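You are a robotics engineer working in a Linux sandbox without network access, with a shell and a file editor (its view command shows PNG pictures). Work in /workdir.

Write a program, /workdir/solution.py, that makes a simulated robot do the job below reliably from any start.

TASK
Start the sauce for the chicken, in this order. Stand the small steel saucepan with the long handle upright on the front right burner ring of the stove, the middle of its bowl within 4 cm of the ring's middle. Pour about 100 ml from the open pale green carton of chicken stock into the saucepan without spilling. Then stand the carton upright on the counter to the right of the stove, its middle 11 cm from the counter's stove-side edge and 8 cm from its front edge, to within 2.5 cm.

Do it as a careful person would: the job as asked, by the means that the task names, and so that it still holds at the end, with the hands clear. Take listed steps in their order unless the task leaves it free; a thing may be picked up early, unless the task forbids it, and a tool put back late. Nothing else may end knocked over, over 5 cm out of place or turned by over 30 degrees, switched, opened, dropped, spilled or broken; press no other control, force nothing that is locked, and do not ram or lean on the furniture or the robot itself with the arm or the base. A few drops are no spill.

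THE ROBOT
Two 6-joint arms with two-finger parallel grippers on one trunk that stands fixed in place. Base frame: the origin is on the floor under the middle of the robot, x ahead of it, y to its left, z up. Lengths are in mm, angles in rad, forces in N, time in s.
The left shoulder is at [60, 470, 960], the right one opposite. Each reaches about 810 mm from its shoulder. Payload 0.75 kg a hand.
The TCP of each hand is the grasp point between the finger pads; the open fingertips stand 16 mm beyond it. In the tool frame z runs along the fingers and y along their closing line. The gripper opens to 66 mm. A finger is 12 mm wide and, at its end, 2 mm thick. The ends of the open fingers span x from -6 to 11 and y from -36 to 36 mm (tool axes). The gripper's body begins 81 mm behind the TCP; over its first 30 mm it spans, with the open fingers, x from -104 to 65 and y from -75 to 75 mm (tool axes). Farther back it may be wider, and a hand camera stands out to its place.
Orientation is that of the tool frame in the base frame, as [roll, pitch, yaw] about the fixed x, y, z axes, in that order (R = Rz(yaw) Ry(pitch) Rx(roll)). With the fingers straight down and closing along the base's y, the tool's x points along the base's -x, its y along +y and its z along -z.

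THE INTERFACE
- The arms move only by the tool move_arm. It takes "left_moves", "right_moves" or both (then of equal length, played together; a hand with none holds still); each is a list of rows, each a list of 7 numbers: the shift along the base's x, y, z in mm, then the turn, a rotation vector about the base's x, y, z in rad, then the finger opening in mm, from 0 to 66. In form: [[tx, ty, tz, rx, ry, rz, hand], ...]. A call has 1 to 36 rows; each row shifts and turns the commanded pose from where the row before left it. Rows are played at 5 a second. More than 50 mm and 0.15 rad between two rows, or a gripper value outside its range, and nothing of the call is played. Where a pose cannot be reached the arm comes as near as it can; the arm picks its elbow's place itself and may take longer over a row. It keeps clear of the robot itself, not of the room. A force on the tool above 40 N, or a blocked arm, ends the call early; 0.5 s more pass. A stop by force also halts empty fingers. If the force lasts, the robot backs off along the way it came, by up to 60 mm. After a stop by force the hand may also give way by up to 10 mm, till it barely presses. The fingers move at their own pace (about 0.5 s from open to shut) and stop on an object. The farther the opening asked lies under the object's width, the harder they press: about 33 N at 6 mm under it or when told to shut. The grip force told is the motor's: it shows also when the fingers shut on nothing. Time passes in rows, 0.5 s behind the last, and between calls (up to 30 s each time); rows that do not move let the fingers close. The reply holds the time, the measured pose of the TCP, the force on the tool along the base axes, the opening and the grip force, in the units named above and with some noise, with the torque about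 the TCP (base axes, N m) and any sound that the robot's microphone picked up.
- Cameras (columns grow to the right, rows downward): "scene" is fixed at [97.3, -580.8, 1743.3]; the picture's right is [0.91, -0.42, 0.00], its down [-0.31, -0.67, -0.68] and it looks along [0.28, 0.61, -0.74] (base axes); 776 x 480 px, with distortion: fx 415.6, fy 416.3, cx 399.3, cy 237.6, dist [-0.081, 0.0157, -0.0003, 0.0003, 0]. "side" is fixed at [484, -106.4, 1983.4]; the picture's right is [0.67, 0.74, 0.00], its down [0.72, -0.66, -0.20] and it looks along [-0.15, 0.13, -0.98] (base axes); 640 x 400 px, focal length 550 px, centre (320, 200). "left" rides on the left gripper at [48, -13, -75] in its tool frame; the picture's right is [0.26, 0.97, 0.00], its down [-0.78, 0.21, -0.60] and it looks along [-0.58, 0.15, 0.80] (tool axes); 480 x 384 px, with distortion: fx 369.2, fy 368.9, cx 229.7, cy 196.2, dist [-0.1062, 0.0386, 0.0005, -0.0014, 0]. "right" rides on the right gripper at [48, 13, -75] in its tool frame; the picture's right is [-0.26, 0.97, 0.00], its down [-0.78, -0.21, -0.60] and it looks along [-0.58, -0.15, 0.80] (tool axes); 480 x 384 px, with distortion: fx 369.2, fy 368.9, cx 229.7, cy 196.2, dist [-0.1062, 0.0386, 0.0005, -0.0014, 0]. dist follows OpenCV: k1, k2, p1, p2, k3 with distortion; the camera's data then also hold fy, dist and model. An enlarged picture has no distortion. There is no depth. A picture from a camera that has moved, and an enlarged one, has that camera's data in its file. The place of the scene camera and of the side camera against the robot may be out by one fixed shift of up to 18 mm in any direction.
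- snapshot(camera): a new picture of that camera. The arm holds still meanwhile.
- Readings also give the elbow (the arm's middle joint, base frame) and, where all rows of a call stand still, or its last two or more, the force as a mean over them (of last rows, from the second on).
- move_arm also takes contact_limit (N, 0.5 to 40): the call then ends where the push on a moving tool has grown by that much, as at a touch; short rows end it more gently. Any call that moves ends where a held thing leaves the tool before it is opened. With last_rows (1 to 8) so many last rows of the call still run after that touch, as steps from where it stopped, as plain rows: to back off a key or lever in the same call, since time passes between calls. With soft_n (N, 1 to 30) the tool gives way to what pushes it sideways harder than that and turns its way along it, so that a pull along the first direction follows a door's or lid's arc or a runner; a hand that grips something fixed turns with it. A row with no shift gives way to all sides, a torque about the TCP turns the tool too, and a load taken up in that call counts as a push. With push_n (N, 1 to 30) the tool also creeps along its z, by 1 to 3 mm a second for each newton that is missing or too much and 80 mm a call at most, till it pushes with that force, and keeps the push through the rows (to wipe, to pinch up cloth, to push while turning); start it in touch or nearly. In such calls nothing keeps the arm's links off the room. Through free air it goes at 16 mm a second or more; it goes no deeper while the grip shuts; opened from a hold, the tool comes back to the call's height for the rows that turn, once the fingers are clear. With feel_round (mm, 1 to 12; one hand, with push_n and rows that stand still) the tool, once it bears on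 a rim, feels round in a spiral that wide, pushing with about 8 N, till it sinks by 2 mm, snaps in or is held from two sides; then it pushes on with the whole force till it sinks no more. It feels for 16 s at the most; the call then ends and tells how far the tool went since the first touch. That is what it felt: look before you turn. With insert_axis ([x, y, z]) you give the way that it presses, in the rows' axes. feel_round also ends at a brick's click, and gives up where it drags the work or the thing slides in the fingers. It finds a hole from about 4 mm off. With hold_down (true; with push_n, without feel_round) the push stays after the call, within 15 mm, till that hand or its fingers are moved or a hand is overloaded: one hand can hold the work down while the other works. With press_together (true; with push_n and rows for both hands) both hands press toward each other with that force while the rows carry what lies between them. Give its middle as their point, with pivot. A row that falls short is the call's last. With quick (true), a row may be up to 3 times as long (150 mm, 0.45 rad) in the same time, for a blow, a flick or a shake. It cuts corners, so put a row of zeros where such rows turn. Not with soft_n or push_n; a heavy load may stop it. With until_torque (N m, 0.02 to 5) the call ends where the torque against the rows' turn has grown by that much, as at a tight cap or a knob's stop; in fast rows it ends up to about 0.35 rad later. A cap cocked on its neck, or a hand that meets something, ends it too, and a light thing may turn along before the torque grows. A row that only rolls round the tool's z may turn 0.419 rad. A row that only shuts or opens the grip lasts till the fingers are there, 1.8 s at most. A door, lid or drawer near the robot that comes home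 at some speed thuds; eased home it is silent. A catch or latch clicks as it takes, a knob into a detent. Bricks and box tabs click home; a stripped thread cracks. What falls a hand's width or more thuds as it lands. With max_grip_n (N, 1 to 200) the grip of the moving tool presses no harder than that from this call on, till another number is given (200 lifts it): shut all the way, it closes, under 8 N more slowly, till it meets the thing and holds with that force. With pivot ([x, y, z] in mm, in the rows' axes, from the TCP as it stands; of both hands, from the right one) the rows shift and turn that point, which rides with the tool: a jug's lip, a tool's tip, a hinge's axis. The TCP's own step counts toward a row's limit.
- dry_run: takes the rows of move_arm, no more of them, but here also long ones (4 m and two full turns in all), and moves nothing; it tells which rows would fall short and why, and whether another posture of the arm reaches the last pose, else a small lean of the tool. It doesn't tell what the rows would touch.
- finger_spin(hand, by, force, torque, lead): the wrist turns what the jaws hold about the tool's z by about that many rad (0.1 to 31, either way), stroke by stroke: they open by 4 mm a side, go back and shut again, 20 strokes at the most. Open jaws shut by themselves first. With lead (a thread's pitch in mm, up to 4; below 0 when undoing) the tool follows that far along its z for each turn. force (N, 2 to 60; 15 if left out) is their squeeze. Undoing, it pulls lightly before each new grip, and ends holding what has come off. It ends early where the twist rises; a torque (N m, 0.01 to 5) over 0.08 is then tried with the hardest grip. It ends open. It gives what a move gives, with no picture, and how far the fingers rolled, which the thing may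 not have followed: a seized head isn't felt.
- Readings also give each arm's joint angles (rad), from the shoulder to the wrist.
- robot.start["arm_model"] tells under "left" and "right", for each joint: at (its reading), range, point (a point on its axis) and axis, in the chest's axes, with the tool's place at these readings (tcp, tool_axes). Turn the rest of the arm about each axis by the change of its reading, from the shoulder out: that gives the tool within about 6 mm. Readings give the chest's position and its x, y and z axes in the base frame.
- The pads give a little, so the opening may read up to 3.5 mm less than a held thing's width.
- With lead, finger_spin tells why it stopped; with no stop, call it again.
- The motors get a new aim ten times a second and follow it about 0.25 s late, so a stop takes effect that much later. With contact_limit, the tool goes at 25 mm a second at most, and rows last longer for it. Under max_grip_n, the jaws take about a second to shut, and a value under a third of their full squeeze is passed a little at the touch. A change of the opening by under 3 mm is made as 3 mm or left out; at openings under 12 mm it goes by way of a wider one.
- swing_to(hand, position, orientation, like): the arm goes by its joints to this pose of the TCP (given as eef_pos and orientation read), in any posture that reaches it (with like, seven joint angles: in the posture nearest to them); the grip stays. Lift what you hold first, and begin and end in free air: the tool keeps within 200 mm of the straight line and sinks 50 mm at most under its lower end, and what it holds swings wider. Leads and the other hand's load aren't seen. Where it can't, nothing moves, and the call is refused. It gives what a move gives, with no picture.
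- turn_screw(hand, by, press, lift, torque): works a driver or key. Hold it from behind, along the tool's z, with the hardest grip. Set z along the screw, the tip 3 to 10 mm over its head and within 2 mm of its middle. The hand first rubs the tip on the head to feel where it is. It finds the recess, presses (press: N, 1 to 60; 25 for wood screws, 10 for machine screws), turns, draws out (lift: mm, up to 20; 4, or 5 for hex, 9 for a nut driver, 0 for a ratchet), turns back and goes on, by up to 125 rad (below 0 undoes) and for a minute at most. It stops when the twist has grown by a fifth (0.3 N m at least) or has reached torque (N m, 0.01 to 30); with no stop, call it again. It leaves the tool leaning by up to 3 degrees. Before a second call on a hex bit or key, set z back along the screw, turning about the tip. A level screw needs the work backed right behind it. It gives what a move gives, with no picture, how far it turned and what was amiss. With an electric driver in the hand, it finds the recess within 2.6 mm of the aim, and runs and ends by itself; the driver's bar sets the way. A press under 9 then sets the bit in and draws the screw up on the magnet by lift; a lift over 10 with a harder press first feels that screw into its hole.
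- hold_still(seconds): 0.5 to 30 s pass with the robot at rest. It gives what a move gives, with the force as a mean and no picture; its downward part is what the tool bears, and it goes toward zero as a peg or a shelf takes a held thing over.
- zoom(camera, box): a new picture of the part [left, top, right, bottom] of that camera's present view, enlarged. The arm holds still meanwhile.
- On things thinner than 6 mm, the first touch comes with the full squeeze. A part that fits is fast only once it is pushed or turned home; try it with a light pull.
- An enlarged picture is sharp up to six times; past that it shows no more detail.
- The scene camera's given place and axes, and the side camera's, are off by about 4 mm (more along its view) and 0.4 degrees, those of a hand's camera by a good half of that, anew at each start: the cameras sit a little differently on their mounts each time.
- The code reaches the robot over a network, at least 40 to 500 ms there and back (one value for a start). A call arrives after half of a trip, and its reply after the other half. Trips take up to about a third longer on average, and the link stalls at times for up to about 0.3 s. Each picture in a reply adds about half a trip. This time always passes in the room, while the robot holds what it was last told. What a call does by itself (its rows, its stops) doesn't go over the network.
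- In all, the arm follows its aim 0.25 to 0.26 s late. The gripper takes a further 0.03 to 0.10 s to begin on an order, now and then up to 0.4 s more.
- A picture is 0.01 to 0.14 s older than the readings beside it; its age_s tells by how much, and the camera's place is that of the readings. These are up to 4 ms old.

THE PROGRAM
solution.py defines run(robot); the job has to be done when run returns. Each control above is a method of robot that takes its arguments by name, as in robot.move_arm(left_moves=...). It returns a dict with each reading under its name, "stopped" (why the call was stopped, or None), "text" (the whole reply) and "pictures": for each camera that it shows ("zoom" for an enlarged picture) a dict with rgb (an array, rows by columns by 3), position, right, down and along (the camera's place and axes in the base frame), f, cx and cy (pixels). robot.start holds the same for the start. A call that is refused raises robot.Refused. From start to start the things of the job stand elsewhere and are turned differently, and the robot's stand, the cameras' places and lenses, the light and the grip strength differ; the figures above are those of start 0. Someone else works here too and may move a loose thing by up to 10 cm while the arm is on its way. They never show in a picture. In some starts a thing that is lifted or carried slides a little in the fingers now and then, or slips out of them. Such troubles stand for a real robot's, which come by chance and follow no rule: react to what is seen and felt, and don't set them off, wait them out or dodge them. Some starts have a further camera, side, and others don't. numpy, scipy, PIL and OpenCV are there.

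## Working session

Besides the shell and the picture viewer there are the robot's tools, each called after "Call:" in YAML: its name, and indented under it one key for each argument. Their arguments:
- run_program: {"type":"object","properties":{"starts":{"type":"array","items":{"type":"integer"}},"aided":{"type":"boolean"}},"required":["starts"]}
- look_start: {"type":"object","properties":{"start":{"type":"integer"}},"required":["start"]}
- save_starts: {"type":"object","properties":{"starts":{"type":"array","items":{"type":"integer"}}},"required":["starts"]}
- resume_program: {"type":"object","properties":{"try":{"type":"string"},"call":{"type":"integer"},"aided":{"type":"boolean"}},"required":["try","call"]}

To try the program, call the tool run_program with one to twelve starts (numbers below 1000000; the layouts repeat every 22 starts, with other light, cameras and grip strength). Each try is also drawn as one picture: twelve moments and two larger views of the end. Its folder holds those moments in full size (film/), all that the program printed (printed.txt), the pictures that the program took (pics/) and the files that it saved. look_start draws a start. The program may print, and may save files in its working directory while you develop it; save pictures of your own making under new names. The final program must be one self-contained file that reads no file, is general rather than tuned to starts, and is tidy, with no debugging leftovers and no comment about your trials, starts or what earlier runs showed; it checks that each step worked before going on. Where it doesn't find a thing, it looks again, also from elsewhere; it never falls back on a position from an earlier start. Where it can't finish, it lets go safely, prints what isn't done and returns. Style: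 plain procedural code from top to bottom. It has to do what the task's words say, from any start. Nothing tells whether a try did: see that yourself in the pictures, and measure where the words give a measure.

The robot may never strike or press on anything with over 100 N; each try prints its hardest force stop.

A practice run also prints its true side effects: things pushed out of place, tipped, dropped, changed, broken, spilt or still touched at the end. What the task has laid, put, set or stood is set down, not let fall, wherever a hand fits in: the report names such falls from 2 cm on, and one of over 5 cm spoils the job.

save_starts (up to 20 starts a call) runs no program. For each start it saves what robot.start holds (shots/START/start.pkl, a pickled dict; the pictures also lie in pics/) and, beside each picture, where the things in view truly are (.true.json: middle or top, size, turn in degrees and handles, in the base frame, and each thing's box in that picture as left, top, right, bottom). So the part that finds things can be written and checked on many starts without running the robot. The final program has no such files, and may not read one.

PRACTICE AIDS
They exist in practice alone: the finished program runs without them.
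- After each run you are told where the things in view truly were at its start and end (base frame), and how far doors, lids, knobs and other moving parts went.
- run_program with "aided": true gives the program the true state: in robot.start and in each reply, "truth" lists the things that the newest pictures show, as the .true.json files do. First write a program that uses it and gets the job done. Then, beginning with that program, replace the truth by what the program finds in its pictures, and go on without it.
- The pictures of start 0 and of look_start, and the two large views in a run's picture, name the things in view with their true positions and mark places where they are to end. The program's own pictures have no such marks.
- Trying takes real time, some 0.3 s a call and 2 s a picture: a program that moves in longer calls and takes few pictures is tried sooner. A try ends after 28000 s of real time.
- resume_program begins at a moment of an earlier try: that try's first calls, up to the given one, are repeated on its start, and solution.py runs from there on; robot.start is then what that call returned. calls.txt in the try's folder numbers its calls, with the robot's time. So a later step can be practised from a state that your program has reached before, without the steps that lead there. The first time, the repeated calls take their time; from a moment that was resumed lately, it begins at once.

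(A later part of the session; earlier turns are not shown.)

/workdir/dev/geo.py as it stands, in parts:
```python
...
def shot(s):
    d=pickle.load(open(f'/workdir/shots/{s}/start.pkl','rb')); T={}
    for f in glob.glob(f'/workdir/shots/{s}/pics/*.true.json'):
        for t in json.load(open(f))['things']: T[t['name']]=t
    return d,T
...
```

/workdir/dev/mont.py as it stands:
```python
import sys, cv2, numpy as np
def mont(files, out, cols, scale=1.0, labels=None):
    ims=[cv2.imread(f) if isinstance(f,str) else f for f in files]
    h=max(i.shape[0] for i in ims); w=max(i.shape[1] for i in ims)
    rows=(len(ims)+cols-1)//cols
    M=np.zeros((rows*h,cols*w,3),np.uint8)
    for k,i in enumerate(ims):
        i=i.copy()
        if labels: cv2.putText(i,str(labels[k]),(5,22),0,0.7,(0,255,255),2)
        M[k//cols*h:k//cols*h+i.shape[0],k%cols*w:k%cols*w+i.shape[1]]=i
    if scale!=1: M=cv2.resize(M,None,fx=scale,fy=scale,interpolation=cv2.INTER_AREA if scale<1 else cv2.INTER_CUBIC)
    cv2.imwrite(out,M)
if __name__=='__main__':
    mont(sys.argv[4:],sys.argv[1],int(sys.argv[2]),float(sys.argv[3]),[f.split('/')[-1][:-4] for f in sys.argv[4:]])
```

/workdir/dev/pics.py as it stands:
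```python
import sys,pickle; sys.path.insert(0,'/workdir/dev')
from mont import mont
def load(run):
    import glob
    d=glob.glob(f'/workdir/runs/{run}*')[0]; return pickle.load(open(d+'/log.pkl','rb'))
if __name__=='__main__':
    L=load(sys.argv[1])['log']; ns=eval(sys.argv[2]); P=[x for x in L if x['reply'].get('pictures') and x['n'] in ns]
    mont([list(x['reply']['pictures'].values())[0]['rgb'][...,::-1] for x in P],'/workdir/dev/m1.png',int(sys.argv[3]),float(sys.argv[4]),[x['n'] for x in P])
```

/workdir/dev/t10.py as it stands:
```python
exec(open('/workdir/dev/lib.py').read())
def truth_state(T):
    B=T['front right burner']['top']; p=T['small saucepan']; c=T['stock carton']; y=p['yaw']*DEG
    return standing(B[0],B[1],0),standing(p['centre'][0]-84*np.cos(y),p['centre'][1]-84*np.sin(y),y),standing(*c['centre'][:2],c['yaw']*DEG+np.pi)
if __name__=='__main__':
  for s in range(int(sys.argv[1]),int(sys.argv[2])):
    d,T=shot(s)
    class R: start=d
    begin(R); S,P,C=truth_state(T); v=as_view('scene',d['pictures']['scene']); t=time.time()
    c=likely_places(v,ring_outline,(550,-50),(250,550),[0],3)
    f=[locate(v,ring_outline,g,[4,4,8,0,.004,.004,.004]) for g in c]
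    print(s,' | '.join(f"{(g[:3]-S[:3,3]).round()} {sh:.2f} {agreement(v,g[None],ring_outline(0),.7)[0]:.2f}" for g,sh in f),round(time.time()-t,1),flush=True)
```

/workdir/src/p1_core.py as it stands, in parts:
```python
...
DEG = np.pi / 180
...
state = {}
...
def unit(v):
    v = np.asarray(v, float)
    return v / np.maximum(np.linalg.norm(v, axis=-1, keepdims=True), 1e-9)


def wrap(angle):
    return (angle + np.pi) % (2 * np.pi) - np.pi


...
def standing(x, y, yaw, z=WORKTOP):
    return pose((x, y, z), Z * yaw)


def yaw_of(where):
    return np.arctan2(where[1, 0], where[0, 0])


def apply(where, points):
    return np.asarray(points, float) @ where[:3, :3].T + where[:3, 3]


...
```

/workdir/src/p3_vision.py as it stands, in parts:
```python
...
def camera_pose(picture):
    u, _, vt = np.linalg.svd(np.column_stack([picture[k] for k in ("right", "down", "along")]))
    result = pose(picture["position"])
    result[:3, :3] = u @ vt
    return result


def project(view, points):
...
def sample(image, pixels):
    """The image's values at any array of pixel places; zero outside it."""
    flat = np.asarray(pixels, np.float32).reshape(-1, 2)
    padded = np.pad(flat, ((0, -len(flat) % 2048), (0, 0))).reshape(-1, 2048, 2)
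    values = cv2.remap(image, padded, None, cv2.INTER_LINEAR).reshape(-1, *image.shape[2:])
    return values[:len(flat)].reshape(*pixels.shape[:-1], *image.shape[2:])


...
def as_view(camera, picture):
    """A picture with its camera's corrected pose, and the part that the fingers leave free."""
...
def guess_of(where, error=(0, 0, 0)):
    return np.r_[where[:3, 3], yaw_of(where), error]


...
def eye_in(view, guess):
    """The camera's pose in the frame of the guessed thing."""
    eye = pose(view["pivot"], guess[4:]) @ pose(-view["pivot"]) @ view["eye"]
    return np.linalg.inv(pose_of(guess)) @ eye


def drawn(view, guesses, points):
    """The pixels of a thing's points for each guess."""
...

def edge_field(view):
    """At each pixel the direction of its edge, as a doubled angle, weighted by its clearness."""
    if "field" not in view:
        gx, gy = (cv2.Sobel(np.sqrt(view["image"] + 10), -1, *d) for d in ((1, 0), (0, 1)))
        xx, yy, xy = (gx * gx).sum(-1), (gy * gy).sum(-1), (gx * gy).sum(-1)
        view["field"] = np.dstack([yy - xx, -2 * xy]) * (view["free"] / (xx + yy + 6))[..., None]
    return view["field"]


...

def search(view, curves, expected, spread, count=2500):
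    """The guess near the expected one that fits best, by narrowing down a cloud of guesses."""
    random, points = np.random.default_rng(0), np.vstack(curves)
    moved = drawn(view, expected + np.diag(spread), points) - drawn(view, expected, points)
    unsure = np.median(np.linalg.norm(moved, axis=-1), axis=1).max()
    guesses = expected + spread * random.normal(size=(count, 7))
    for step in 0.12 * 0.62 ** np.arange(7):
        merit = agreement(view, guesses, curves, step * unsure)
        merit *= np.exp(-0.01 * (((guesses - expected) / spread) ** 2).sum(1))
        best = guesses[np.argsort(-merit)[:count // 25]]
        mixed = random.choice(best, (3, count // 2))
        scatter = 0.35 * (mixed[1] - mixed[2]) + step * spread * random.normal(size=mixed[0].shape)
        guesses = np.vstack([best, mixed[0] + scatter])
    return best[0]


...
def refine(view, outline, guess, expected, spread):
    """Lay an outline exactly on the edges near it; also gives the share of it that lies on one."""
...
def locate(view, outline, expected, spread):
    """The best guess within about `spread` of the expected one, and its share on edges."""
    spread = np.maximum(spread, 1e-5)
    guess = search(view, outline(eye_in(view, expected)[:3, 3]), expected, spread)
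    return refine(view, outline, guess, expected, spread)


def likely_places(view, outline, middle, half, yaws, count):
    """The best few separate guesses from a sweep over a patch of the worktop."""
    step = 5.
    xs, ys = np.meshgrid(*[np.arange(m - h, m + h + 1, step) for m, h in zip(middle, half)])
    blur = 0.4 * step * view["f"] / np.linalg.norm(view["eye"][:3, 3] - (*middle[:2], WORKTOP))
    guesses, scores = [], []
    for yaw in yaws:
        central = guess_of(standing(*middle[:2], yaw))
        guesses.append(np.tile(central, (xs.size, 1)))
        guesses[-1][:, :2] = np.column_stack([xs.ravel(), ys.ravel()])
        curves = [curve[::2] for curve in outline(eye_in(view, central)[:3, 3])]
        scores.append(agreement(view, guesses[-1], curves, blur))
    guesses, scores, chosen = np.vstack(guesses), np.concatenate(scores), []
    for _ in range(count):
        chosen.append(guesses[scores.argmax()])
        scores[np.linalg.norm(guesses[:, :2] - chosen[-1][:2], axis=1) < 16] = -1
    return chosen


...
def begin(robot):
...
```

```bash
cd /workdir; cat dev/t9.py; cat dev/t7.py
```

```text
exec(open('/workdir/dev/lib.py').read())
def fview(start):
    class R: pass
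    R.start=start; begin(R); v=as_view('right',start['pictures']['right']); m=state['given mount']['right']
    return dict(v,eye=m,pivot=m[:3,3],free=np.ones_like(v['free'])),opening_now('right')/2
def fc(p,w):
    a,b,zt,c,d,e,g=p
    return [line((a,-w,zt),(c,-w,-20),30),line((a,-w,zt),(b,-w,zt),10),line((b,-w,zt),(d,-w,-35),40),
            line((a,w,zt),(b,w,zt),10),line((b,w,zt),(d,w,-35),40),line((a,w+e,zt),(17,w+g,-15),25)]
p=np.array([10,0,16,20,-9,1,14.]); V=[fview(shot(s)[0]) for s in range(40)]
sp=np.array([2.2,2.2,2.2,1e-4,.004,.004,.004]); G=[]
for it in range(3):
    G=[locate(v,lambda e:fc(p,w),np.zeros(7),sp*(1.5 if it==0 else 1)) for v,w in V]
    sh=np.array([g[1] for g in G]); A=np.array([g[0] for g in G]); print(p,np.median(sh),A.mean(0)[:3],A.std(0)[:3],A.std(0)[4:]/DEG)
    for reach in (8,4,2):
        obs=[[trace(v,drawn(v,A[i],c)[0],reach,False) for c in fc(p,w)] for i,(v,w) in enumerate(V)]
        obs=[list(map(np.concatenate,zip(*o))) for o in obs]
        def r1(p,g,i): v,w=V[i]; f,n,wt,_=obs[i]; return np.r_[.5*wt*((drawn(v,g,np.vstack(fc(p,w)))[0]-f)*n).sum(1),g/sp]
        # Schur-style Gauss-Newton
        for k in range(3):
            H=np.eye(7)*1e-3; H[2,2]=100; b=np.zeros(7); b[2]=100*(16-p[2]); keep=[]
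            for i in range(40):
                r=r1(p,A[i],i); W=1/np.hypot(1,r/.5); W[-7:]=1
                Jp=np.array([(r1(p+1e-3*e,A[i],i)-r)/1e-3 for e in np.eye(7)]).T*W[:,None]; Jg=np.array([(r1(p,A[i]+1e-3*sp*e,i)-r)/(1e-3*s) for e,s in zip(np.eye(7),sp)]).T*W[:,None]
                K=np.linalg.pinv(Jg); Jr=Jp-Jg@K@Jp; H+=Jr.T@Jr; b-=Jr.T@(r*W); keep.append((K,Jp,r*W))
            dp=np.linalg.solve(H,b); p=p+dp
            for i,(K,Jp,r) in enumerate(keep): A[i]-=K@(r+Jp@dp)
print(p); print(np.c_[A[:,:3],sh].round(1).tolist())
mont([over(V[i][0],A[i],fc(p,V[i][1]),s=1) for i in list(np.argsort(sh)[:6])+[0,1]],'dev/m1.png',4,1)
exec(open('/workdir/dev/lib.py').read())
R8=load('008'); R9=load('009')
ax=[[] for i in range(6)]
zs=np.arange(2,28,.1); r=70.5
for x in R9['log']:
    if x['call'] not in('snapshot','zoom') or x['n']<38: continue
    if (x['n']-4)%8<4: continue
    v=view_of(R8,x)
    exp=np.r_[503.3,96.5,918.5,0,1.55*DEG,1.6*DEG,0]
    if x['call']=='snapshot': g,sh=refine(v,rim_curves,exp,exp,np.array([3,3,3,1e-3,.01,.01,.001]))
    e=eye_of(v,g); az=np.arctan2(-e[1],-e[0])
    px=np.array([drawn(v,g,arc(r,z,az,.9,200))[0] for z in zs])
    U=np.median(sample(v['rgb'].astype(np.float32),px),1)
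    ax[0 if x['call']=='snapshot' else 1].append((zs,U[:,1]/U[10,1]+(x['n']-36)//8*.12,f"{x['n']} {x['tag']}"))
out=pickle.load(open('dev/v10.pkl','rb'))
for i,(n,t,v) in enumerate(out[6:]):
    e=v['eye'][:3,3]; az=np.arctan2(-e[1],-e[0])
    px=np.array([project(v,arc(r,z,az,.7,200)) for z in zs]); U=sample(v['rgb'].astype(np.float32),px)[...,1]; U=np.median(U/U.mean(0),1)
    if i%6 in (0,1,3,4): ax[2+i//6].append((zs,U,t))
mont([plot(a) for a in ax],'dev/m1.png',3,1)
```

View /workdir/start0/pics/000_scene.png

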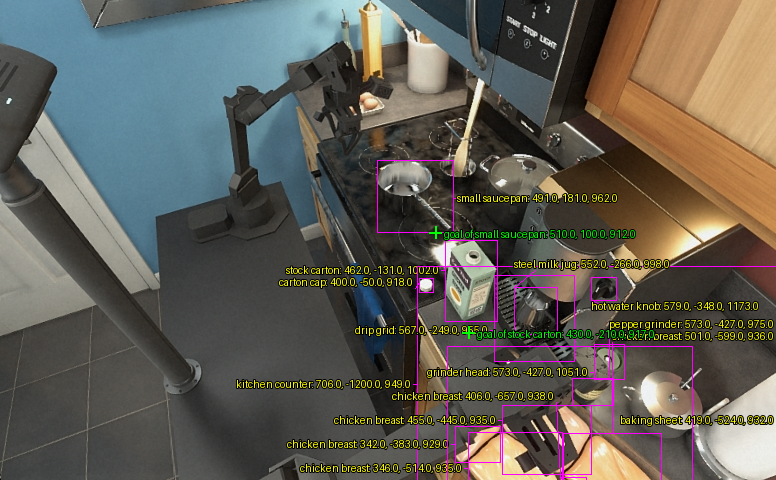

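```bash
cd /workdir; cat > /tmp/a.py <<'E'
exec(open('/workdir/dev/t10.py').read().split("if __name__")[0])
ims=[]
for s in range(40):
    d,T=shot(s); S,P,C=truth_state(T)
    p=np.linalg.inv(S)@P; c=np.linalg.inv(S)@C
    sc=d['pictures']['scene']
    print(s,S[:2,3],'pan',p[:2,3].round(),round(yaw_of(p)/DEG),'carton',c[:2,3].round(),round(yaw_of(c)/DEG),'cam',np.round(sc['position']),round(sc['f']),'side' in d['pictures'], 'L',np.round(d['left_eef_pos']),'R',np.round(d['right_eef_pos']))
    if s<22:
        class R: start=d
        begin(R); v=as_view('scene',sc)
        px=project(v,apply(S,np.array([(x,y,z) for x in(-160,330) for y in(-380,560) for z in (0,100)])))
        lo=np.clip(px.min(0),0,(776,480)).astype(int); hi=np.clip(px.max(0),0,(776,480)).astype(int)
        ims.append(cv2.resize(sc['rgb'][lo[1]:hi[1],lo[0]:hi[0],::-1],(320,330),interpolation=cv2.INTER_CUBIC))
mont(ims,'dev/m1.png',6,1)
E
python3 /tmp/a.py
```

```text
0 [510. 100.] pan [-23. 165.] -87 carton [ -48. -231.] 90 cam [  97. -581. 1743.] 416 True L [ 297.  194. 1210.] R [ 301. -471. 1158.]
1 [610.   0.] pan [-101.  188.] -91 carton [ -48. -231.] 90 cam [ 185. -452. 1897.] 581 True L [ 301.  470. 1158.] R [ 301. -470. 1158.]
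2 [510. 100.] pan [-15. 202.] 87 carton [ -48. -231.] 90 cam [  92. -598. 1772.] 422 True L [ 300.  470. 1158.] R [ 300. -470. 1159.]
3 [ 510. -100.] pan [-49. 203.] 93 carton [ -48. -231.] 90 cam [ 404. -694. 1707.] 508 True L [ 300.  470. 1158.] R [ 301. -188. 1210.]
4 [510. 100.] pan [-44. 248.] 92 carton [ -48. -231.] 90 cam [ 174. -536. 1869.] 565 True L [ 276.  223. 1211.] R [ 301. -470. 1159.]
5 [ 510. -100.] pan [-35. 131.] 85 carton [ -48. -231.] 90 cam [ 437. -665. 1742.] 497 True L [ 301.  470. 1158.] R [ 277. -221. 1211.]
6 [510. 100.] pan [-89. 148.] -88 carton [ -48. -231.] 90 cam [ 220.  518. 1858.] 482 True L [ 300.  470. 1158.] R [ 301. -470. 1158.]
7 [510. 100.] pan [-18. 169.] -94 carton [ -48. -231.] 90 cam [ 270. -510. 1879.] 603 True L [ 301.  470. 1158.] R [ 300. -470. 1158.]
8 [560. 150.] pan [  3. 114.] 95 carton [ -48. -231.] 90 cam [ 298. -568. 1859.] 612 True L [ 297.  194. 1210.] R [ 300. -470. 1159.]
9 [510.  50.] pan [-41. 226.] -86 carton [ -48. -231.] 90 cam [ 386.  630. 1791.] 529 True L [ 300.  470. 1158.] R [ 300. -470. 1159.]
10 [ 460. -350.] pan [-16. 264.] -93 carton [ -48. -231.] 90 cam [  381. -1627.  2055.] 612 True L [ 300.  470. 1158.] R [ 247. -338. 1212.]
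11 [510. 100.] pan [-38. 139.] 90 carton [ -48. -231.] 90 cam [ 416.  748. 1682.] 416 True L [ 301.  470. 1158.] R [ 301. -470. 1158.]
12 [510. 100.] pan [-71. 191.] 94 carton [ -48. -231.] 90 cam [ 167. -472. 1906.] 560 True L [ 298.  193. 1210.] R [ 300. -470. 1158.]
13 [560. -50.] pan [-36. 248.] -91 carton [ -48. -231.] 90 cam [ 481. -674. 1666.] 510 True L [ 300.  470. 1158.] R [ 292. -201. 1211.]
14 [560. -50.] pan [-76. 278.] -94 carton [ -48. -231.] 90 cam [ -79. -478. 1722.] 612 True L [ 300.  470. 1158.] R [ 301. -470. 1159.]
15 [ 560. -150.] pan [-11. 133.] 85 carton [ -48. -231.] 90 cam [ 353. -754. 2179.] 602 True L [ 301.  470. 1158.] R [ 265. -235. 1211.]
16 [510. 100.] pan [ 28. 233.] 176 carton [ -48. -231.] 90 cam [ 283. -711. 1714.] 612 True L [ 280.  218. 1210.] R [ 301. -470. 1158.]
17 [560.  50.] pan [ -2. 163.] 95 carton [ -48. -231.] 90 cam [  87. -604. 1736.] 441 True L [ 300.  470. 1158.] R [ 300. -470. 1158.]
18 [560. 150.] pan [-78.  99.] 89 carton [ -48. -231.] 90 cam [ 144. -589. 1785.] 612 True L [ 249.  150. 1210.] R [ 301. -470. 1158.]
19 [510. 100.] pan [ 11. 221.] -86 carton [ -48. -231.] 90 cam [ 227.  602. 1798.] 559 True L [ 300.  470. 1158.] R [ 300. -470. 1158.]
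20 [510. 100.] pan [-94. 132.] 89 carton [ -48. -231.] 90 cam [ 307.  762. 1651.] 417 True L [ 251.  146. 1208.] R [ 301. -470. 1159.]
21 [510. 100.] pan [-100.  148.] 88 carton [ -48. -231.] 90 cam [ 307.  745. 1703.] 410 True L [ 298.  192. 1210.] R [ 300. -470. 1158.]
22 [510. 100.] pan [-23. 165.] -87 carton [ -48. -231.] 90 cam [ 259.  581. 1822.] 482 True L [ 301.  470. 1158.] R [ 301. -471. 1158.]
23 [610.   0.] pan [-101.  188.] -91 carton [ -48. -231.] 90 cam [ 431.  698. 1758.] 534 True L [ 301.  470. 1158.] R [ 301. -470. 1158.]
24 [510. 100.] pan [-15. 202.] 87 carton [ -48. -231.] 90 cam [ 407. -606. 1836.] 612 True L [ 300.  470. 1158.] R [ 300. -470. 1158.]
25 [ 510. -100.] pan [-49. 203.] 93 carton [ -48. -231.] 90 cam [ 210.  555. 1868.] 496 True L [ 300.  471. 1157.] R [ 308. -284. 1211.]
26 [510. 100.] pan [-44. 248.] 92 carton [ -48. -231.] 90 cam [ 395.  649. 1914.] 380 True L [ 249.  149. 1209.] R [ 301. -470. 1159.]
27 [ 510. -100.] pan [-35. 131.] 85 carton [ -48. -231.] 90 cam [ 443. -524. 1871.] 448 True L [ 301.  470. 1158.] R [ 303. -290. 1211.]
28 [510. 100.] pan [-89. 148.] -88 carton [ -48. -231.] 90 cam [  55. -609. 1694.] 450 True L [ 296.  194. 1210.] R [ 300. -470. 1158.]
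29 [510. 100.] pan [-18. 169.] -94 carton [ -48. -231.] 90 cam [ 202.  490. 1877.] 489 True L [ 300.  470. 1158.] R [ 300. -470. 1158.]
30 [560. 150.] pan [  3. 114.] 95 carton [ -48. -231.] 90 cam [ 348.  799. 1663.] 428 True L [ 286.  210. 1210.] R [ 300. -470. 1159.]
31 [510.  50.] pan [-41. 226.] -86 carton [ -48. -231.] 90 cam [ 193. -724. 1647.] 612 True L [ 300.  469. 1158.] R [ 300. -470. 1158.]
32 [ 460. -350.] pan [-16. 264.] -93 carton [ -48. -231.] 90 cam [ 294. -912. 2251.] 528 True L [ 300.  470. 1157.] R [ 231. -349. 1212.]
33 [510. 100.] pan [-38. 139.] 90 carton [ -48. -231.] 90 cam [ -23. -636. 1647.] 508 True L [ 250.  148. 1210.] R [ 301. -470. 1158.]
34 [510. 100.] pan [-71. 191.] 94 carton [ -48. -231.] 90 cam [-119.  468. 1805.] 500 True L [ 300.  470. 1158.] R [ 301. -470. 1158.]
35 [560. -50.] pan [-36. 248.] -91 carton [ -48. -231.] 90 cam [ 264. -676. 1630.] 540 True L [ 300.  470. 1158.] R [ 293. -199. 1211.]
36 [560. -50.] pan [-76. 278.] -94 carton [ -48. -231.] 90 cam [ 115.  647. 1735.] 426 True L [ 301.  470. 1158.] R [ 298. -193. 1210.]
37 [ 560. -150.] pan [-11. 133.] 85 carton [ -48. -231.] 90 cam [ 346. -776. 1656.] 550 True L [ 300.  470. 1158.] R [ 279. -219. 1211.]
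38 [510. 100.] pan [ 28. 233.] 176 carton [ -48. -231.] 90 cam [ 212.  532. 1828.] 416 True L [ 282.  214. 1210.] R [ 301. -470. 1158.]
39 [560.  50.] pan [ -2. 163.] 95 carton [ -48. -231.] 90 cam [ 243.  490. 1888.] 506 True L [ 300.  470. 1158.] R [ 300. -470. 1158.]
```

View /workdir/dev/m1.png

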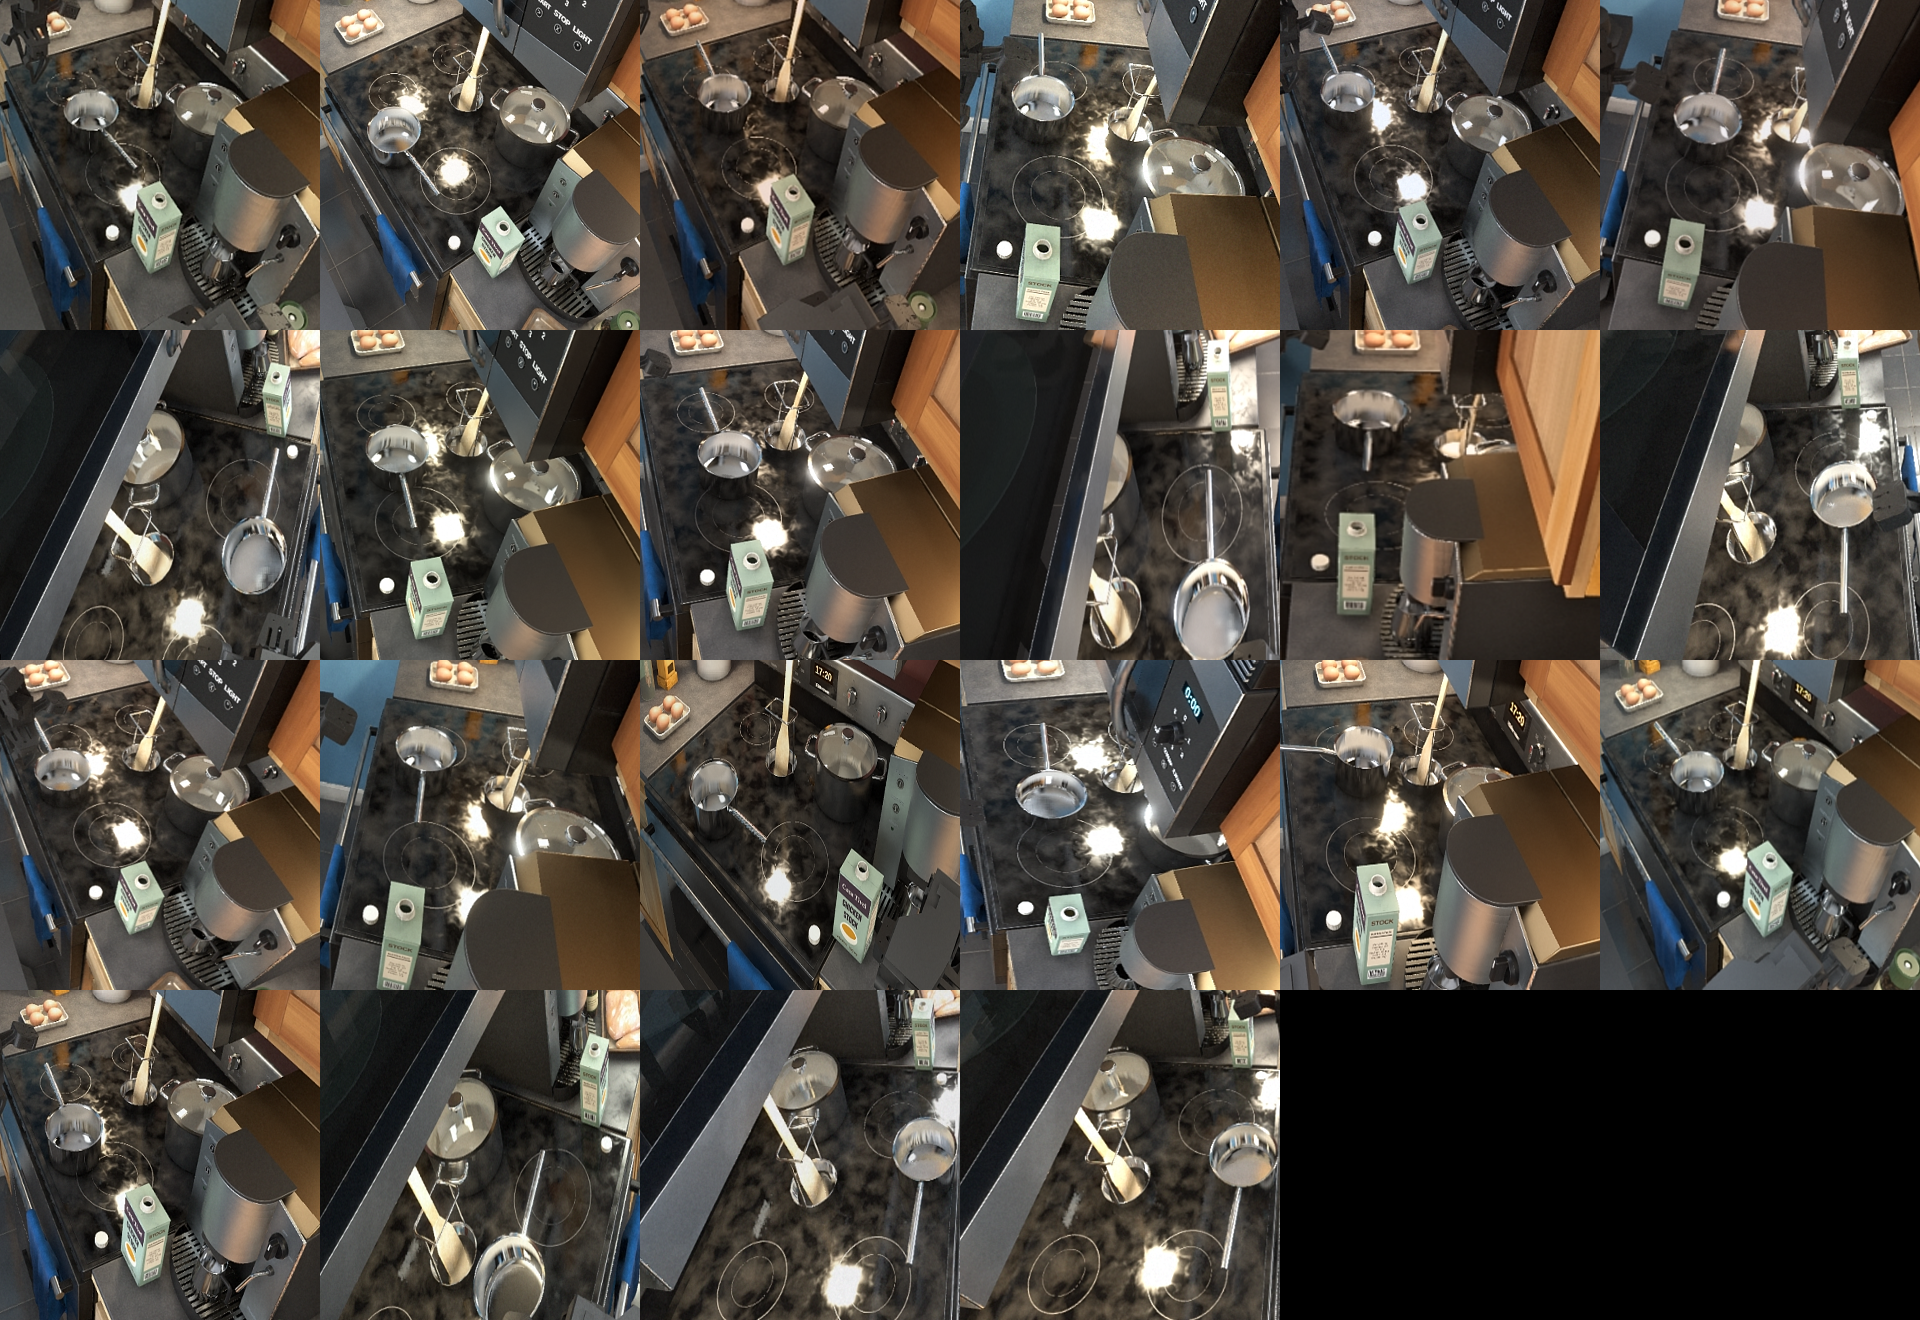

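```bash
cd /workdir; python3 - <<'E'
import re
s=open('src/p3_vision.py').read()
old=s[s.index("def edge_field(view):"):s.index("def search(view")]
new='''def direction_field(view, thin):
    """At each pixel the doubled angle of its edge, or thin bright line, weighted by its clearness."""
    if ("field", thin) not in view:
        image = np.sqrt(view["image"] + 10)
        if thin:
            xx, yy, xy = (cv2.Sobel(image.mean(-1), -1, *d) for d in ((2, 0), (0, 2), (1, 1)))
            field = np.dstack([xx - yy, 2 * xy]) * ((xx + yy < 0) / (np.hypot(xx - yy, 2 * xy) + 1))[..., None]
        else:
            gx, gy = (cv2.Sobel(image, -1, *d) for d in ((1, 0), (0, 1)))
            xx, yy, xy = (gx * gx).sum(-1), (gy * gy).sum(-1), (gx * gy).sum(-1)
            field = np.dstack([yy - xx, -2 * xy]) / (xx + yy + 6)[..., None]
        view["field", thin] = field * view["free"][..., None]
    return view["field", thin]


def agreement(view, outline, guesses, blur, every=1):
    """How well, from -1 to 1, the outline runs along the picture's edges for each guess."""
    field = cv2.GaussianBlur(direction_field(view, outline is ring_outline), (0, 0), max(blur, 0.7))
    curves = [curve[::every] for curve in outline(eye_in(view, guesses.mean(0))[:3, 3])]
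    inner = np.concatenate([np.arange(len(curve)) > 0 for curve in curves])[1:]
    scores = []
    for part in np.array_split(guesses, len(guesses) // 1000 + 1):
        pixels = drawn(view, part, np.vstack(curves)).astype(np.float32)
        u, v = np.moveaxis(unit(np.diff(pixels, axis=1)[:, inner]), -1, 0)
        edges = sample(field, pixels[:, 1:][:, inner])
        scores.append((edges[..., 0] * (u * u - v * v) + edges[..., 1] * 2 * u * v).mean(1))
    return np.concatenate(scores)


'''
s=s.replace(old,new)
s=s.replace('''def search(view, curves, expected, spread, count=2500):''','''def search(view, outline, expected, spread, count=2500):''')
s=s.replace('''random, points = np.random.default_rng(0), np.vstack(curves)''','''random, points = np.random.default_rng(0), np.vstack(outline(eye_in(view, expected)[:3, 3]))''')
s=s.replace('''agreement(view, guesses, curves, step * unsure)''','''agreement(view, outline, guesses, step * unsure)''')
s=s.replace('''    guess = search(view, outline(eye_in(view, expected)[:3, 3]), expected, spread)
    return refine(view, outline, guess, expected, spread)''','''    return refine(view, outline, search(view, outline, expected, spread), expected, spread)''')
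s=s.replace('''        central = guess_of(standing(*middle[:2], yaw))
        guesses.append(np.tile(central, (xs.size, 1)))''','''        guesses.append(np.tile(guess_of(standing(0, 0, yaw)), (xs.size, 1)))''')
s=s.replace('''        curves = [curve[::2] for curve in outline(eye_in(view, central)[:3, 3])]
        scores.append(agreement(view, guesses[-1], curves, blur))''','''        scores.append(agreement(view, outline, guesses[-1], blur, every=2))''')
open('src/p3_vision.py','w').write(s)
E
cat > dev/t10.py <<'E'
exec(open('/workdir/dev/lib.py').read())
def truth_state(T):
    B=T['front right burner']['top']; p=T['small saucepan']; c=T['stock carton']; y=p['yaw']*DEG
    return standing(B[0],B[1],0),standing(p['centre'][0]-84*np.cos(y),p['centre'][1]-84*np.sin(y),y),standing(*c['centre'][:2],c['yaw']*DEG+np.pi)
if __name__=='__main__':
  for s in range(int(sys.argv[1]),int(sys.argv[2])):
    d,T=shot(s)
    class R: start=d
    begin(R); S,P,C=truth_state(T); v=as_view('scene',d['pictures']['scene']); t=time.time()
    c=likely_places(v,ring_outline,(550,-50),(250,550),[0],4)
    f=[locate(v,ring_outline,g,[4,4,8,0,.004,.004,.004]) for g in c]
    print(s,' | '.join(f"{np.linalg.norm(g[:3]-S[:3,3]):.0f} {sh:.2f} {agreement(v,ring_outline,g[None],.7)[0]:.2f}" for g,sh in f),round(time.time()-t,1),flush=True)
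E
export OMP_NUM_THREADS=1; python3 dev/t10.py 0 20 > /tmp/o1 & python3 dev/t10.py 20 40 > /tmp/o2; wait; cat /tmp/o1 /tmp/o2
```

```text
0 15 0.50 0.21 | 186 0.24 0.09 | 147 0.17 0.07 | 115 0.24 0.07 5.3
1 18 0.69 0.40 | 260 0.16 0.08 | 46 0.20 0.08 | 367 0.10 0.08 5.4
2 10 0.45 0.18 | 292 0.17 0.08 | 292 0.19 0.08 | 40 0.23 0.07 5.5
3 14 0.58 0.28 | 344 0.16 0.07 | 361 0.20 0.05 | 145 0.20 0.07 5.3
4 10 0.55 0.30 | 134 0.21 0.09 | 126 0.21 0.08 | 321 0.15 0.08 5.0
5 6 0.57 0.30 | 162 0.17 0.11 | 161 0.16 0.06 | 357 0.21 0.07 4.5
6 16 0.71 0.29 | 164 0.32 0.08 | 283 0.16 0.06 | 261 0.19 0.09 5.3
7 13 0.63 0.37 | 159 0.17 0.08 | 210 0.16 0.08 | 245 0.14 0.07 5.7
8 12 0.64 0.32 | 177 0.19 0.11 | 340 0.22 0.08 | 213 0.18 0.07 5.5
9 7 0.85 0.19 | 204 0.12 0.06 | 190 0.17 0.07 | 211 0.19 0.05 5.6
10 19 0.32 0.13 | 360 0.16 0.06 | 362 0.13 0.06 | 136 0.19 0.05 5.9
11 11 0.61 0.25 | 277 0.22 0.11 | 487 0.17 0.06 | 271 0.13 0.08 5.6
12 9 0.64 0.37 | 127 0.22 0.08 | 337 0.19 0.08 | 261 0.14 0.08 4.5
13 15 0.55 0.27 | 356 0.13 0.09 | 326 0.19 0.09 | 348 0.17 0.07 4.8
14 9 0.56 0.32 | 16 0.56 0.27 | 330 0.18 0.09 | 342 0.16 0.09 4.9
15 23 0.56 0.29 | 351 0.20 0.08 | 336 0.19 0.08 | 642 0.12 0.06 5.0
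16 18 0.55 0.24 | 365 0.19 0.10 | 146 0.16 0.09 | 248 0.17 0.09 5.1
17 28 0.51 0.23 | 139 0.18 0.10 | 255 0.18 0.05 | 226 0.16 0.09 5.3
18 18 0.60 0.32 | 335 0.18 0.09 | 325 0.24 0.08 | 343 0.19 0.08 5.6
19 17 0.81 0.21 | 294 0.15 0.07 | 286 0.17 0.06 | 177 0.13 0.07 5.6
20 13 0.73 0.35 | 304 0.17 0.08 | 125 0.15 0.05 | 381 0.09 0.07 5.3
21 13 0.77 0.42 | 123 0.22 0.07 | 273 0.11 0.06 | 478 0.16 0.06 5.5
22 12 0.65 0.23 | 227 0.19 0.10 | 156 0.18 0.07 | 467 0.16 0.05 5.1
23 14 0.76 0.20 | 253 0.12 0.09 | 432 0.11 0.06 | 181 0.22 0.07 5.6
24 8 0.53 0.25 | 60 0.16 0.09 | 171 0.17 0.07 | 159 0.18 0.06 5.3
25 5 0.77 0.43 | 206 0.20 0.10 | 42 0.20 0.08 | 522 0.09 0.06 5.7
26 14 0.58 0.30 | 161 0.21 0.09 | 241 0.16 0.06 | 166 0.17 0.07 5.5
27 19 0.60 0.27 | 336 0.18 0.09 | 317 0.17 0.07 | 317 0.16 0.06 5.6
28 15 0.49 0.21 | 124 0.25 0.09 | 111 0.20 0.09 | 136 0.25 0.08 5.5
29 14 0.82 0.38 | 215 0.17 0.08 | 394 0.13 0.06 | 363 0.13 0.06 5.0
30 18 0.64 0.33 | 297 0.23 0.10 | 50 0.20 0.10 | 753 0.21 0.07 5.5
31 12 0.40 0.18 | 237 0.14 0.08 | 372 0.18 0.07 | 353 0.14 0.08 5.3
32 9 0.43 0.20 | 332 0.18 0.10 | 672 0.13 0.08 | 680 0.11 0.08 4.4
33 14 0.46 0.19 | 100 0.19 0.07 | 301 0.23 0.08 | 259 0.18 0.08 3.8
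34 6 0.50 0.26 | 190 0.18 0.08 | 331 0.18 0.07 | 448 0.16 0.06 3.9
35 6 0.50 0.23 | 232 0.17 0.10 | 246 0.17 0.08 | 253 0.16 0.07 3.9
36 16 0.64 0.36 | 543 0.16 0.07 | 378 0.08 0.08 | 241 0.14 0.07 4.5
37 19 0.57 0.31 | 147 0.17 0.11 | 221 0.19 0.09 | 241 0.14 0.08 5.1
38 7 0.85 0.49 | 161 0.16 0.08 | 439 0.16 0.06 | 302 0.15 0.08 5.4
39 10 0.83 0.38 | 423 0.15 0.06 | 340 0.22 0.07 | 223 0.17 0.08 5.4
```

```bash
cd /workdir; cat > dev/t11.py <<'E'
exec(open('/workdir/dev/t10.py').read().split("if __name__")[0])
def align(view,guess,stove):
    eye=stove@eye_in(view,guess)
    state['correction'][view['camera']]=np.linalg.inv(camera_pose(view))@eye
def pan_in(v,middle,half):
    out=[]
    for g in likely_places(v,rim_outline,middle,half,[0],3):
        g,sh=locate(v,rim_outline,g,[4,4,3,0,.002,.002,.002])
        G=np.tile(g,(240,1)); G[:,3]=np.arange(240)*1.5*DEG
        sc=np.array([agreement(v,handle_outline,p,1).tolist() for p in np.split(G,12)]).ravel()
        g2,sh2=locate(v,pan_outline,G[sc.argmax()],[2,2,2,.02,.002,.002,.002])
        out.append((g2,sh,sc.max(),sh2))
    return out
def carton_in(v,middle,half):
    return [locate(v,carton_outline,g,[4,4,3,.12,.002,.002,.002]) for g in likely_places(v,carton_outline,middle,half,np.arange(0,180,15)*DEG,3)]
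ims=[]
for s in range(int(sys.argv[1]),int(sys.argv[2])):
    d,T=shot(s)
    class R: start=d
    begin(R); S,P,C=truth_state(T); v=as_view('scene',d['pictures']['scene']); t=time.time()
    g,sh=locate(v,ring_outline,guess_of(S),[12,12,10,0,.007,.007,.007]); align(v,g,S); v=as_view('scene',d['pictures']['scene'])
    f=pan_in(v,S[:2,3]+(0,170),(220,300)); t1=time.time()-t
    c=carton_in(v,S[:2,3]+(-40,-230),(130,150))
    print(s,(g[:3]-S[:3,3]).round(),'pan',' | '.join(f"{np.linalg.norm(g[:3]-P[:3,3]):.0f} {wrap(g[3]-yaw_of(P))/DEG:.0f} {a:.2f} {b:.2f} {c_:.2f}" for g,a,b,c_ in f[:2]),'  carton',' | '.join(f"{np.linalg.norm(g[:3]-C[:3,3]):.0f} {wrap(2*(g[3]-yaw_of(C)))/2/DEG:.0f} {a:.2f}" for g,a in c),round(time.time()-t),flush=True)
E
export OMP_NUM_THREADS=1; python3 dev/t11.py 0 20 > /tmp/o1 & python3 dev/t11.py 20 40 > /tmp/o2; wait; cat /tmp/o1 /tmp/o2
```

```text
0 [ 4. -9. -2.] pan 11 0 0.67 0.61 0.64 | 7 0 0.62 0.64 0.60   carton 4 -3 0.98 | 17 56 0.69 | 25 -86 0.69 5
1 [ -3. -16.   6.] pan 8 1 0.63 0.71 0.63 | 243 -14 0.58 0.45 0.61   carton 3 0 0.97 | 9 0 0.97 | 105 -15 0.57 8
2 [0. 3. 1.] pan 4 -0 0.72 0.73 0.77 | 243 168 0.69 0.54 0.67   carton 3 -3 0.99 | 17 57 0.69 | 12 -2 0.99 8
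3 [ 2. -8. -6.] pan 6 -0 0.77 0.82 0.83 | 263 165 0.66 0.27 0.55   carton 3 -1 0.98 | 9 -0 0.96 | 77 86 0.64 8
4 [ 7.  1. -2.] pan 5 0 0.78 0.66 0.80 | 306 153 0.70 0.50 0.68   carton 4 -2 0.85 | 10 -2 0.86 | 12 59 0.68 8
5 [-5. -4.  0.] pan 5 1 0.68 0.89 0.78 | 147 -49 0.81 0.28 0.81   carton 3 -1 0.95 | 9 -1 0.95 | 73 -13 0.57 8
6 [-13.  -2.   5.] pan 4 -0 0.74 0.86 0.76 | 150 -179 0.66 0.39 0.61   carton 2 1 0.97 | 75 90 0.69 | 86 88 0.70 6
7 [ -5. -13.   0.] pan 7 0 0.71 0.74 0.75 | 116 25 0.72 0.21 0.68   carton 3 -1 0.98 | 89 -48 0.45 | 120 89 0.63 6
8 [ -5. -14.   3.] pan 4 -0 0.76 0.83 0.78 | 157 158 0.83 0.20 0.68   carton 3 -1 0.95 | 94 -58 0.51 | 96 44 0.52 6
9 [-5. -4. -2.] pan 5 -1 0.64 0.82 0.71 | 8 -0 0.75 0.73 0.86   carton 93 -11 0.76 | 74 88 0.55 | 83 -12 0.82 6
10 [-0. -3. -3.] pan 10 2 0.74 0.77 0.74 | 4 1 0.71 0.76 0.74   carton 2 -1 0.97 | 12 -1 0.94 | 145 -3 0.82 5
11 [ 0.  9. -0.] pan 6 1 0.54 0.73 0.67 | 182 -38 0.66 0.35 0.64   carton 93 -62 0.72 | 111 -87 0.64 | 1 1 0.89 6
12 [-5. -3.  1.] pan 2 -1 0.74 0.69 0.77 | 237 153 0.74 0.48 0.67   carton 4 -2 0.94 | 11 -1 0.94 | 92 -58 0.64 5
13 [ -6. -12.  -3.] pan 11 0 0.78 0.71 0.84 | 25 -7 0.59 0.54 0.55   carton 3 -0 0.99 | 100 87 0.54 | 5 -0 0.99 6
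14 [-7. -4. -0.] pan 8 1 0.82 0.72 0.80 | 253 -97 0.69 0.28 0.61   carton 4 0 0.98 | 16 73 0.67 | 14 -1 0.98 6
15 [ -2. -15.  -1.] pan 3 0 0.62 0.79 0.65 | 171 -151 0.82 0.41 0.75   carton 2 -1 0.95 | 8 -1 0.95 | 95 -62 0.64 5
16 [  1. -15.  -3.] pan 6 -1 0.71 0.69 0.62 | 147 86 0.60 0.37 0.63   carton 4 -1 0.97 | 93 39 0.47 | 92 -61 0.58 5
17 [-12. -17.  -2.] pan 4 0 0.65 0.78 0.73 | 213 178 0.53 0.36 0.53   carton 5 -1 0.99 | 17 -82 0.74 | 23 86 0.65 6
18 [ -5. -14.  -1.] pan 3 -0 0.76 0.84 0.82 | 168 -149 0.74 0.24 0.70   carton 6 -2 0.94 | 13 59 0.69 | 15 -1 0.97 5
19 [-11.   4.  -1.] pan 6 0 0.71 0.86 0.85 | 7 0 0.57 0.83 0.84   carton 1 1 0.95 | 74 87 0.64 | 87 -77 0.65 6
20 [-7.  5. -4.] pan 7 0 0.70 0.76 0.80 | 278 176 0.72 0.25 0.73   carton 99 -81 0.80 | 121 -84 0.82 | 90 -85 0.76 7
21 [ 1. 10. -1.] pan 6 -0 0.68 0.79 0.77 | 259 177 0.73 0.34 0.75   carton 106 17 0.76 | 131 16 0.67 | 3 -0 0.74 8
22 [3. 8. 2.] pan 4 1 0.58 0.82 0.63 | 7 1 0.64 0.80 0.72   carton 2 0 0.98 | 75 86 0.63 | 79 -79 0.66 6
23 [-8.  4. -5.] pan 4 3 0.68 0.49 0.67 | 153 -179 0.61 0.30 0.61   carton 2 -0 0.95 | 72 88 0.81 | 79 -86 0.51 7
24 [ 3. -0.  3.] pan 5 0 0.76 0.85 0.83 | 258 166 0.58 0.24 0.52   carton 2 -1 0.99 | 26 2 0.60 | 77 88 0.54 6
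25 [ 1.  3. -0.] pan 5 0 0.68 0.78 0.70 | 328 -165 0.54 0.21 0.53   carton 1 0 0.98 | 74 -89 0.62 | 113 -73 0.76 8
26 [-6. -6.  3.] pan 4 1 0.66 0.80 0.75 | 141 -150 0.79 0.22 0.75   carton 1 1 0.94 | 75 -90 0.81 | 74 90 0.66 8
27 [  0. -12.  -5.] pan 4 1 0.59 0.85 0.69 | 171 -160 0.84 0.38 0.78   carton 2 0 0.96 | 97 -63 0.49 | 29 -0 0.55 8
28 [-9.  2. -2.] pan 6 1 0.78 0.61 0.72 | 361 -115 0.54 0.40 0.52   carton 7 -3 1.00 | 17 56 0.70 | 25 -84 0.62 6
29 [-11.   4.   2.] pan 3 1 0.66 0.79 0.74 | 312 -35 0.46 0.23 0.49   carton 1 1 0.97 | 76 85 0.62 | 86 -83 0.68 5
30 [-6. 13.  4.] pan 6 0 0.65 0.70 0.75 | 57 -15 0.51 0.42 0.51   carton 1 -0 0.93 | 97 -85 0.85 | 88 -86 0.89 5
31 [-10.  -1.  -4.] pan 9 -0 0.83 0.53 0.79 | 6 -1 0.76 0.54 0.71   carton 2 -1 0.67 | 161 -8 0.43 | 141 57 0.45 5
32 [ 3. -8.  3.] pan 9 1 0.60 0.80 0.73 | 6 -0 0.53 0.85 0.70   carton 2 -1 0.97 | 98 89 0.63 | 84 82 0.49 5
33 [-9. -1.  4.] pan 3 -0 0.73 0.76 0.78 | 407 -49 0.52 0.56 0.59   carton 4 -2 0.80 | 25 -89 0.65 | 80 90 0.64 6
34 [-1.  1.  3.] pan 2 -5 0.69 0.36 0.67 | 10 -5 0.77 0.36 0.68   carton 4 3 0.95 | 23 87 0.81 | 20 79 0.77 5
35 [ 0. -2. -4.] pan 9 0 0.62 0.58 0.65 | 320 -24 0.59 0.55 0.67   carton 6 -1 0.94 | 14 -0 0.92 | 102 -59 0.61 6
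36 [-13.   4.   1.] pan 7 -0 0.51 0.87 0.54 | 127 -80 0.67 0.26 0.58   carton 1 1 0.97 | 15 0 0.97 | 39 -66 0.83 6
37 [-12. -15.   3.] pan 3 0 0.73 0.81 0.81 | 124 -146 0.79 0.23 0.73   carton 3 -1 0.98 | 90 -51 0.62 | 94 42 0.61 5
38 [-6. -4.  1.] pan 7 1 0.63 0.71 0.67 | 152 134 0.83 0.30 0.77   carton 5 1 0.86 | 123 -76 0.55 | 136 0 0.54 7
39 [ 1. -1. -7.] pan 4 -0 0.82 0.50 0.79 | 6 -1 0.83 0.50 0.79   carton 2 1 0.98 | 74 -89 0.69 | 77 89 0.70 6
```

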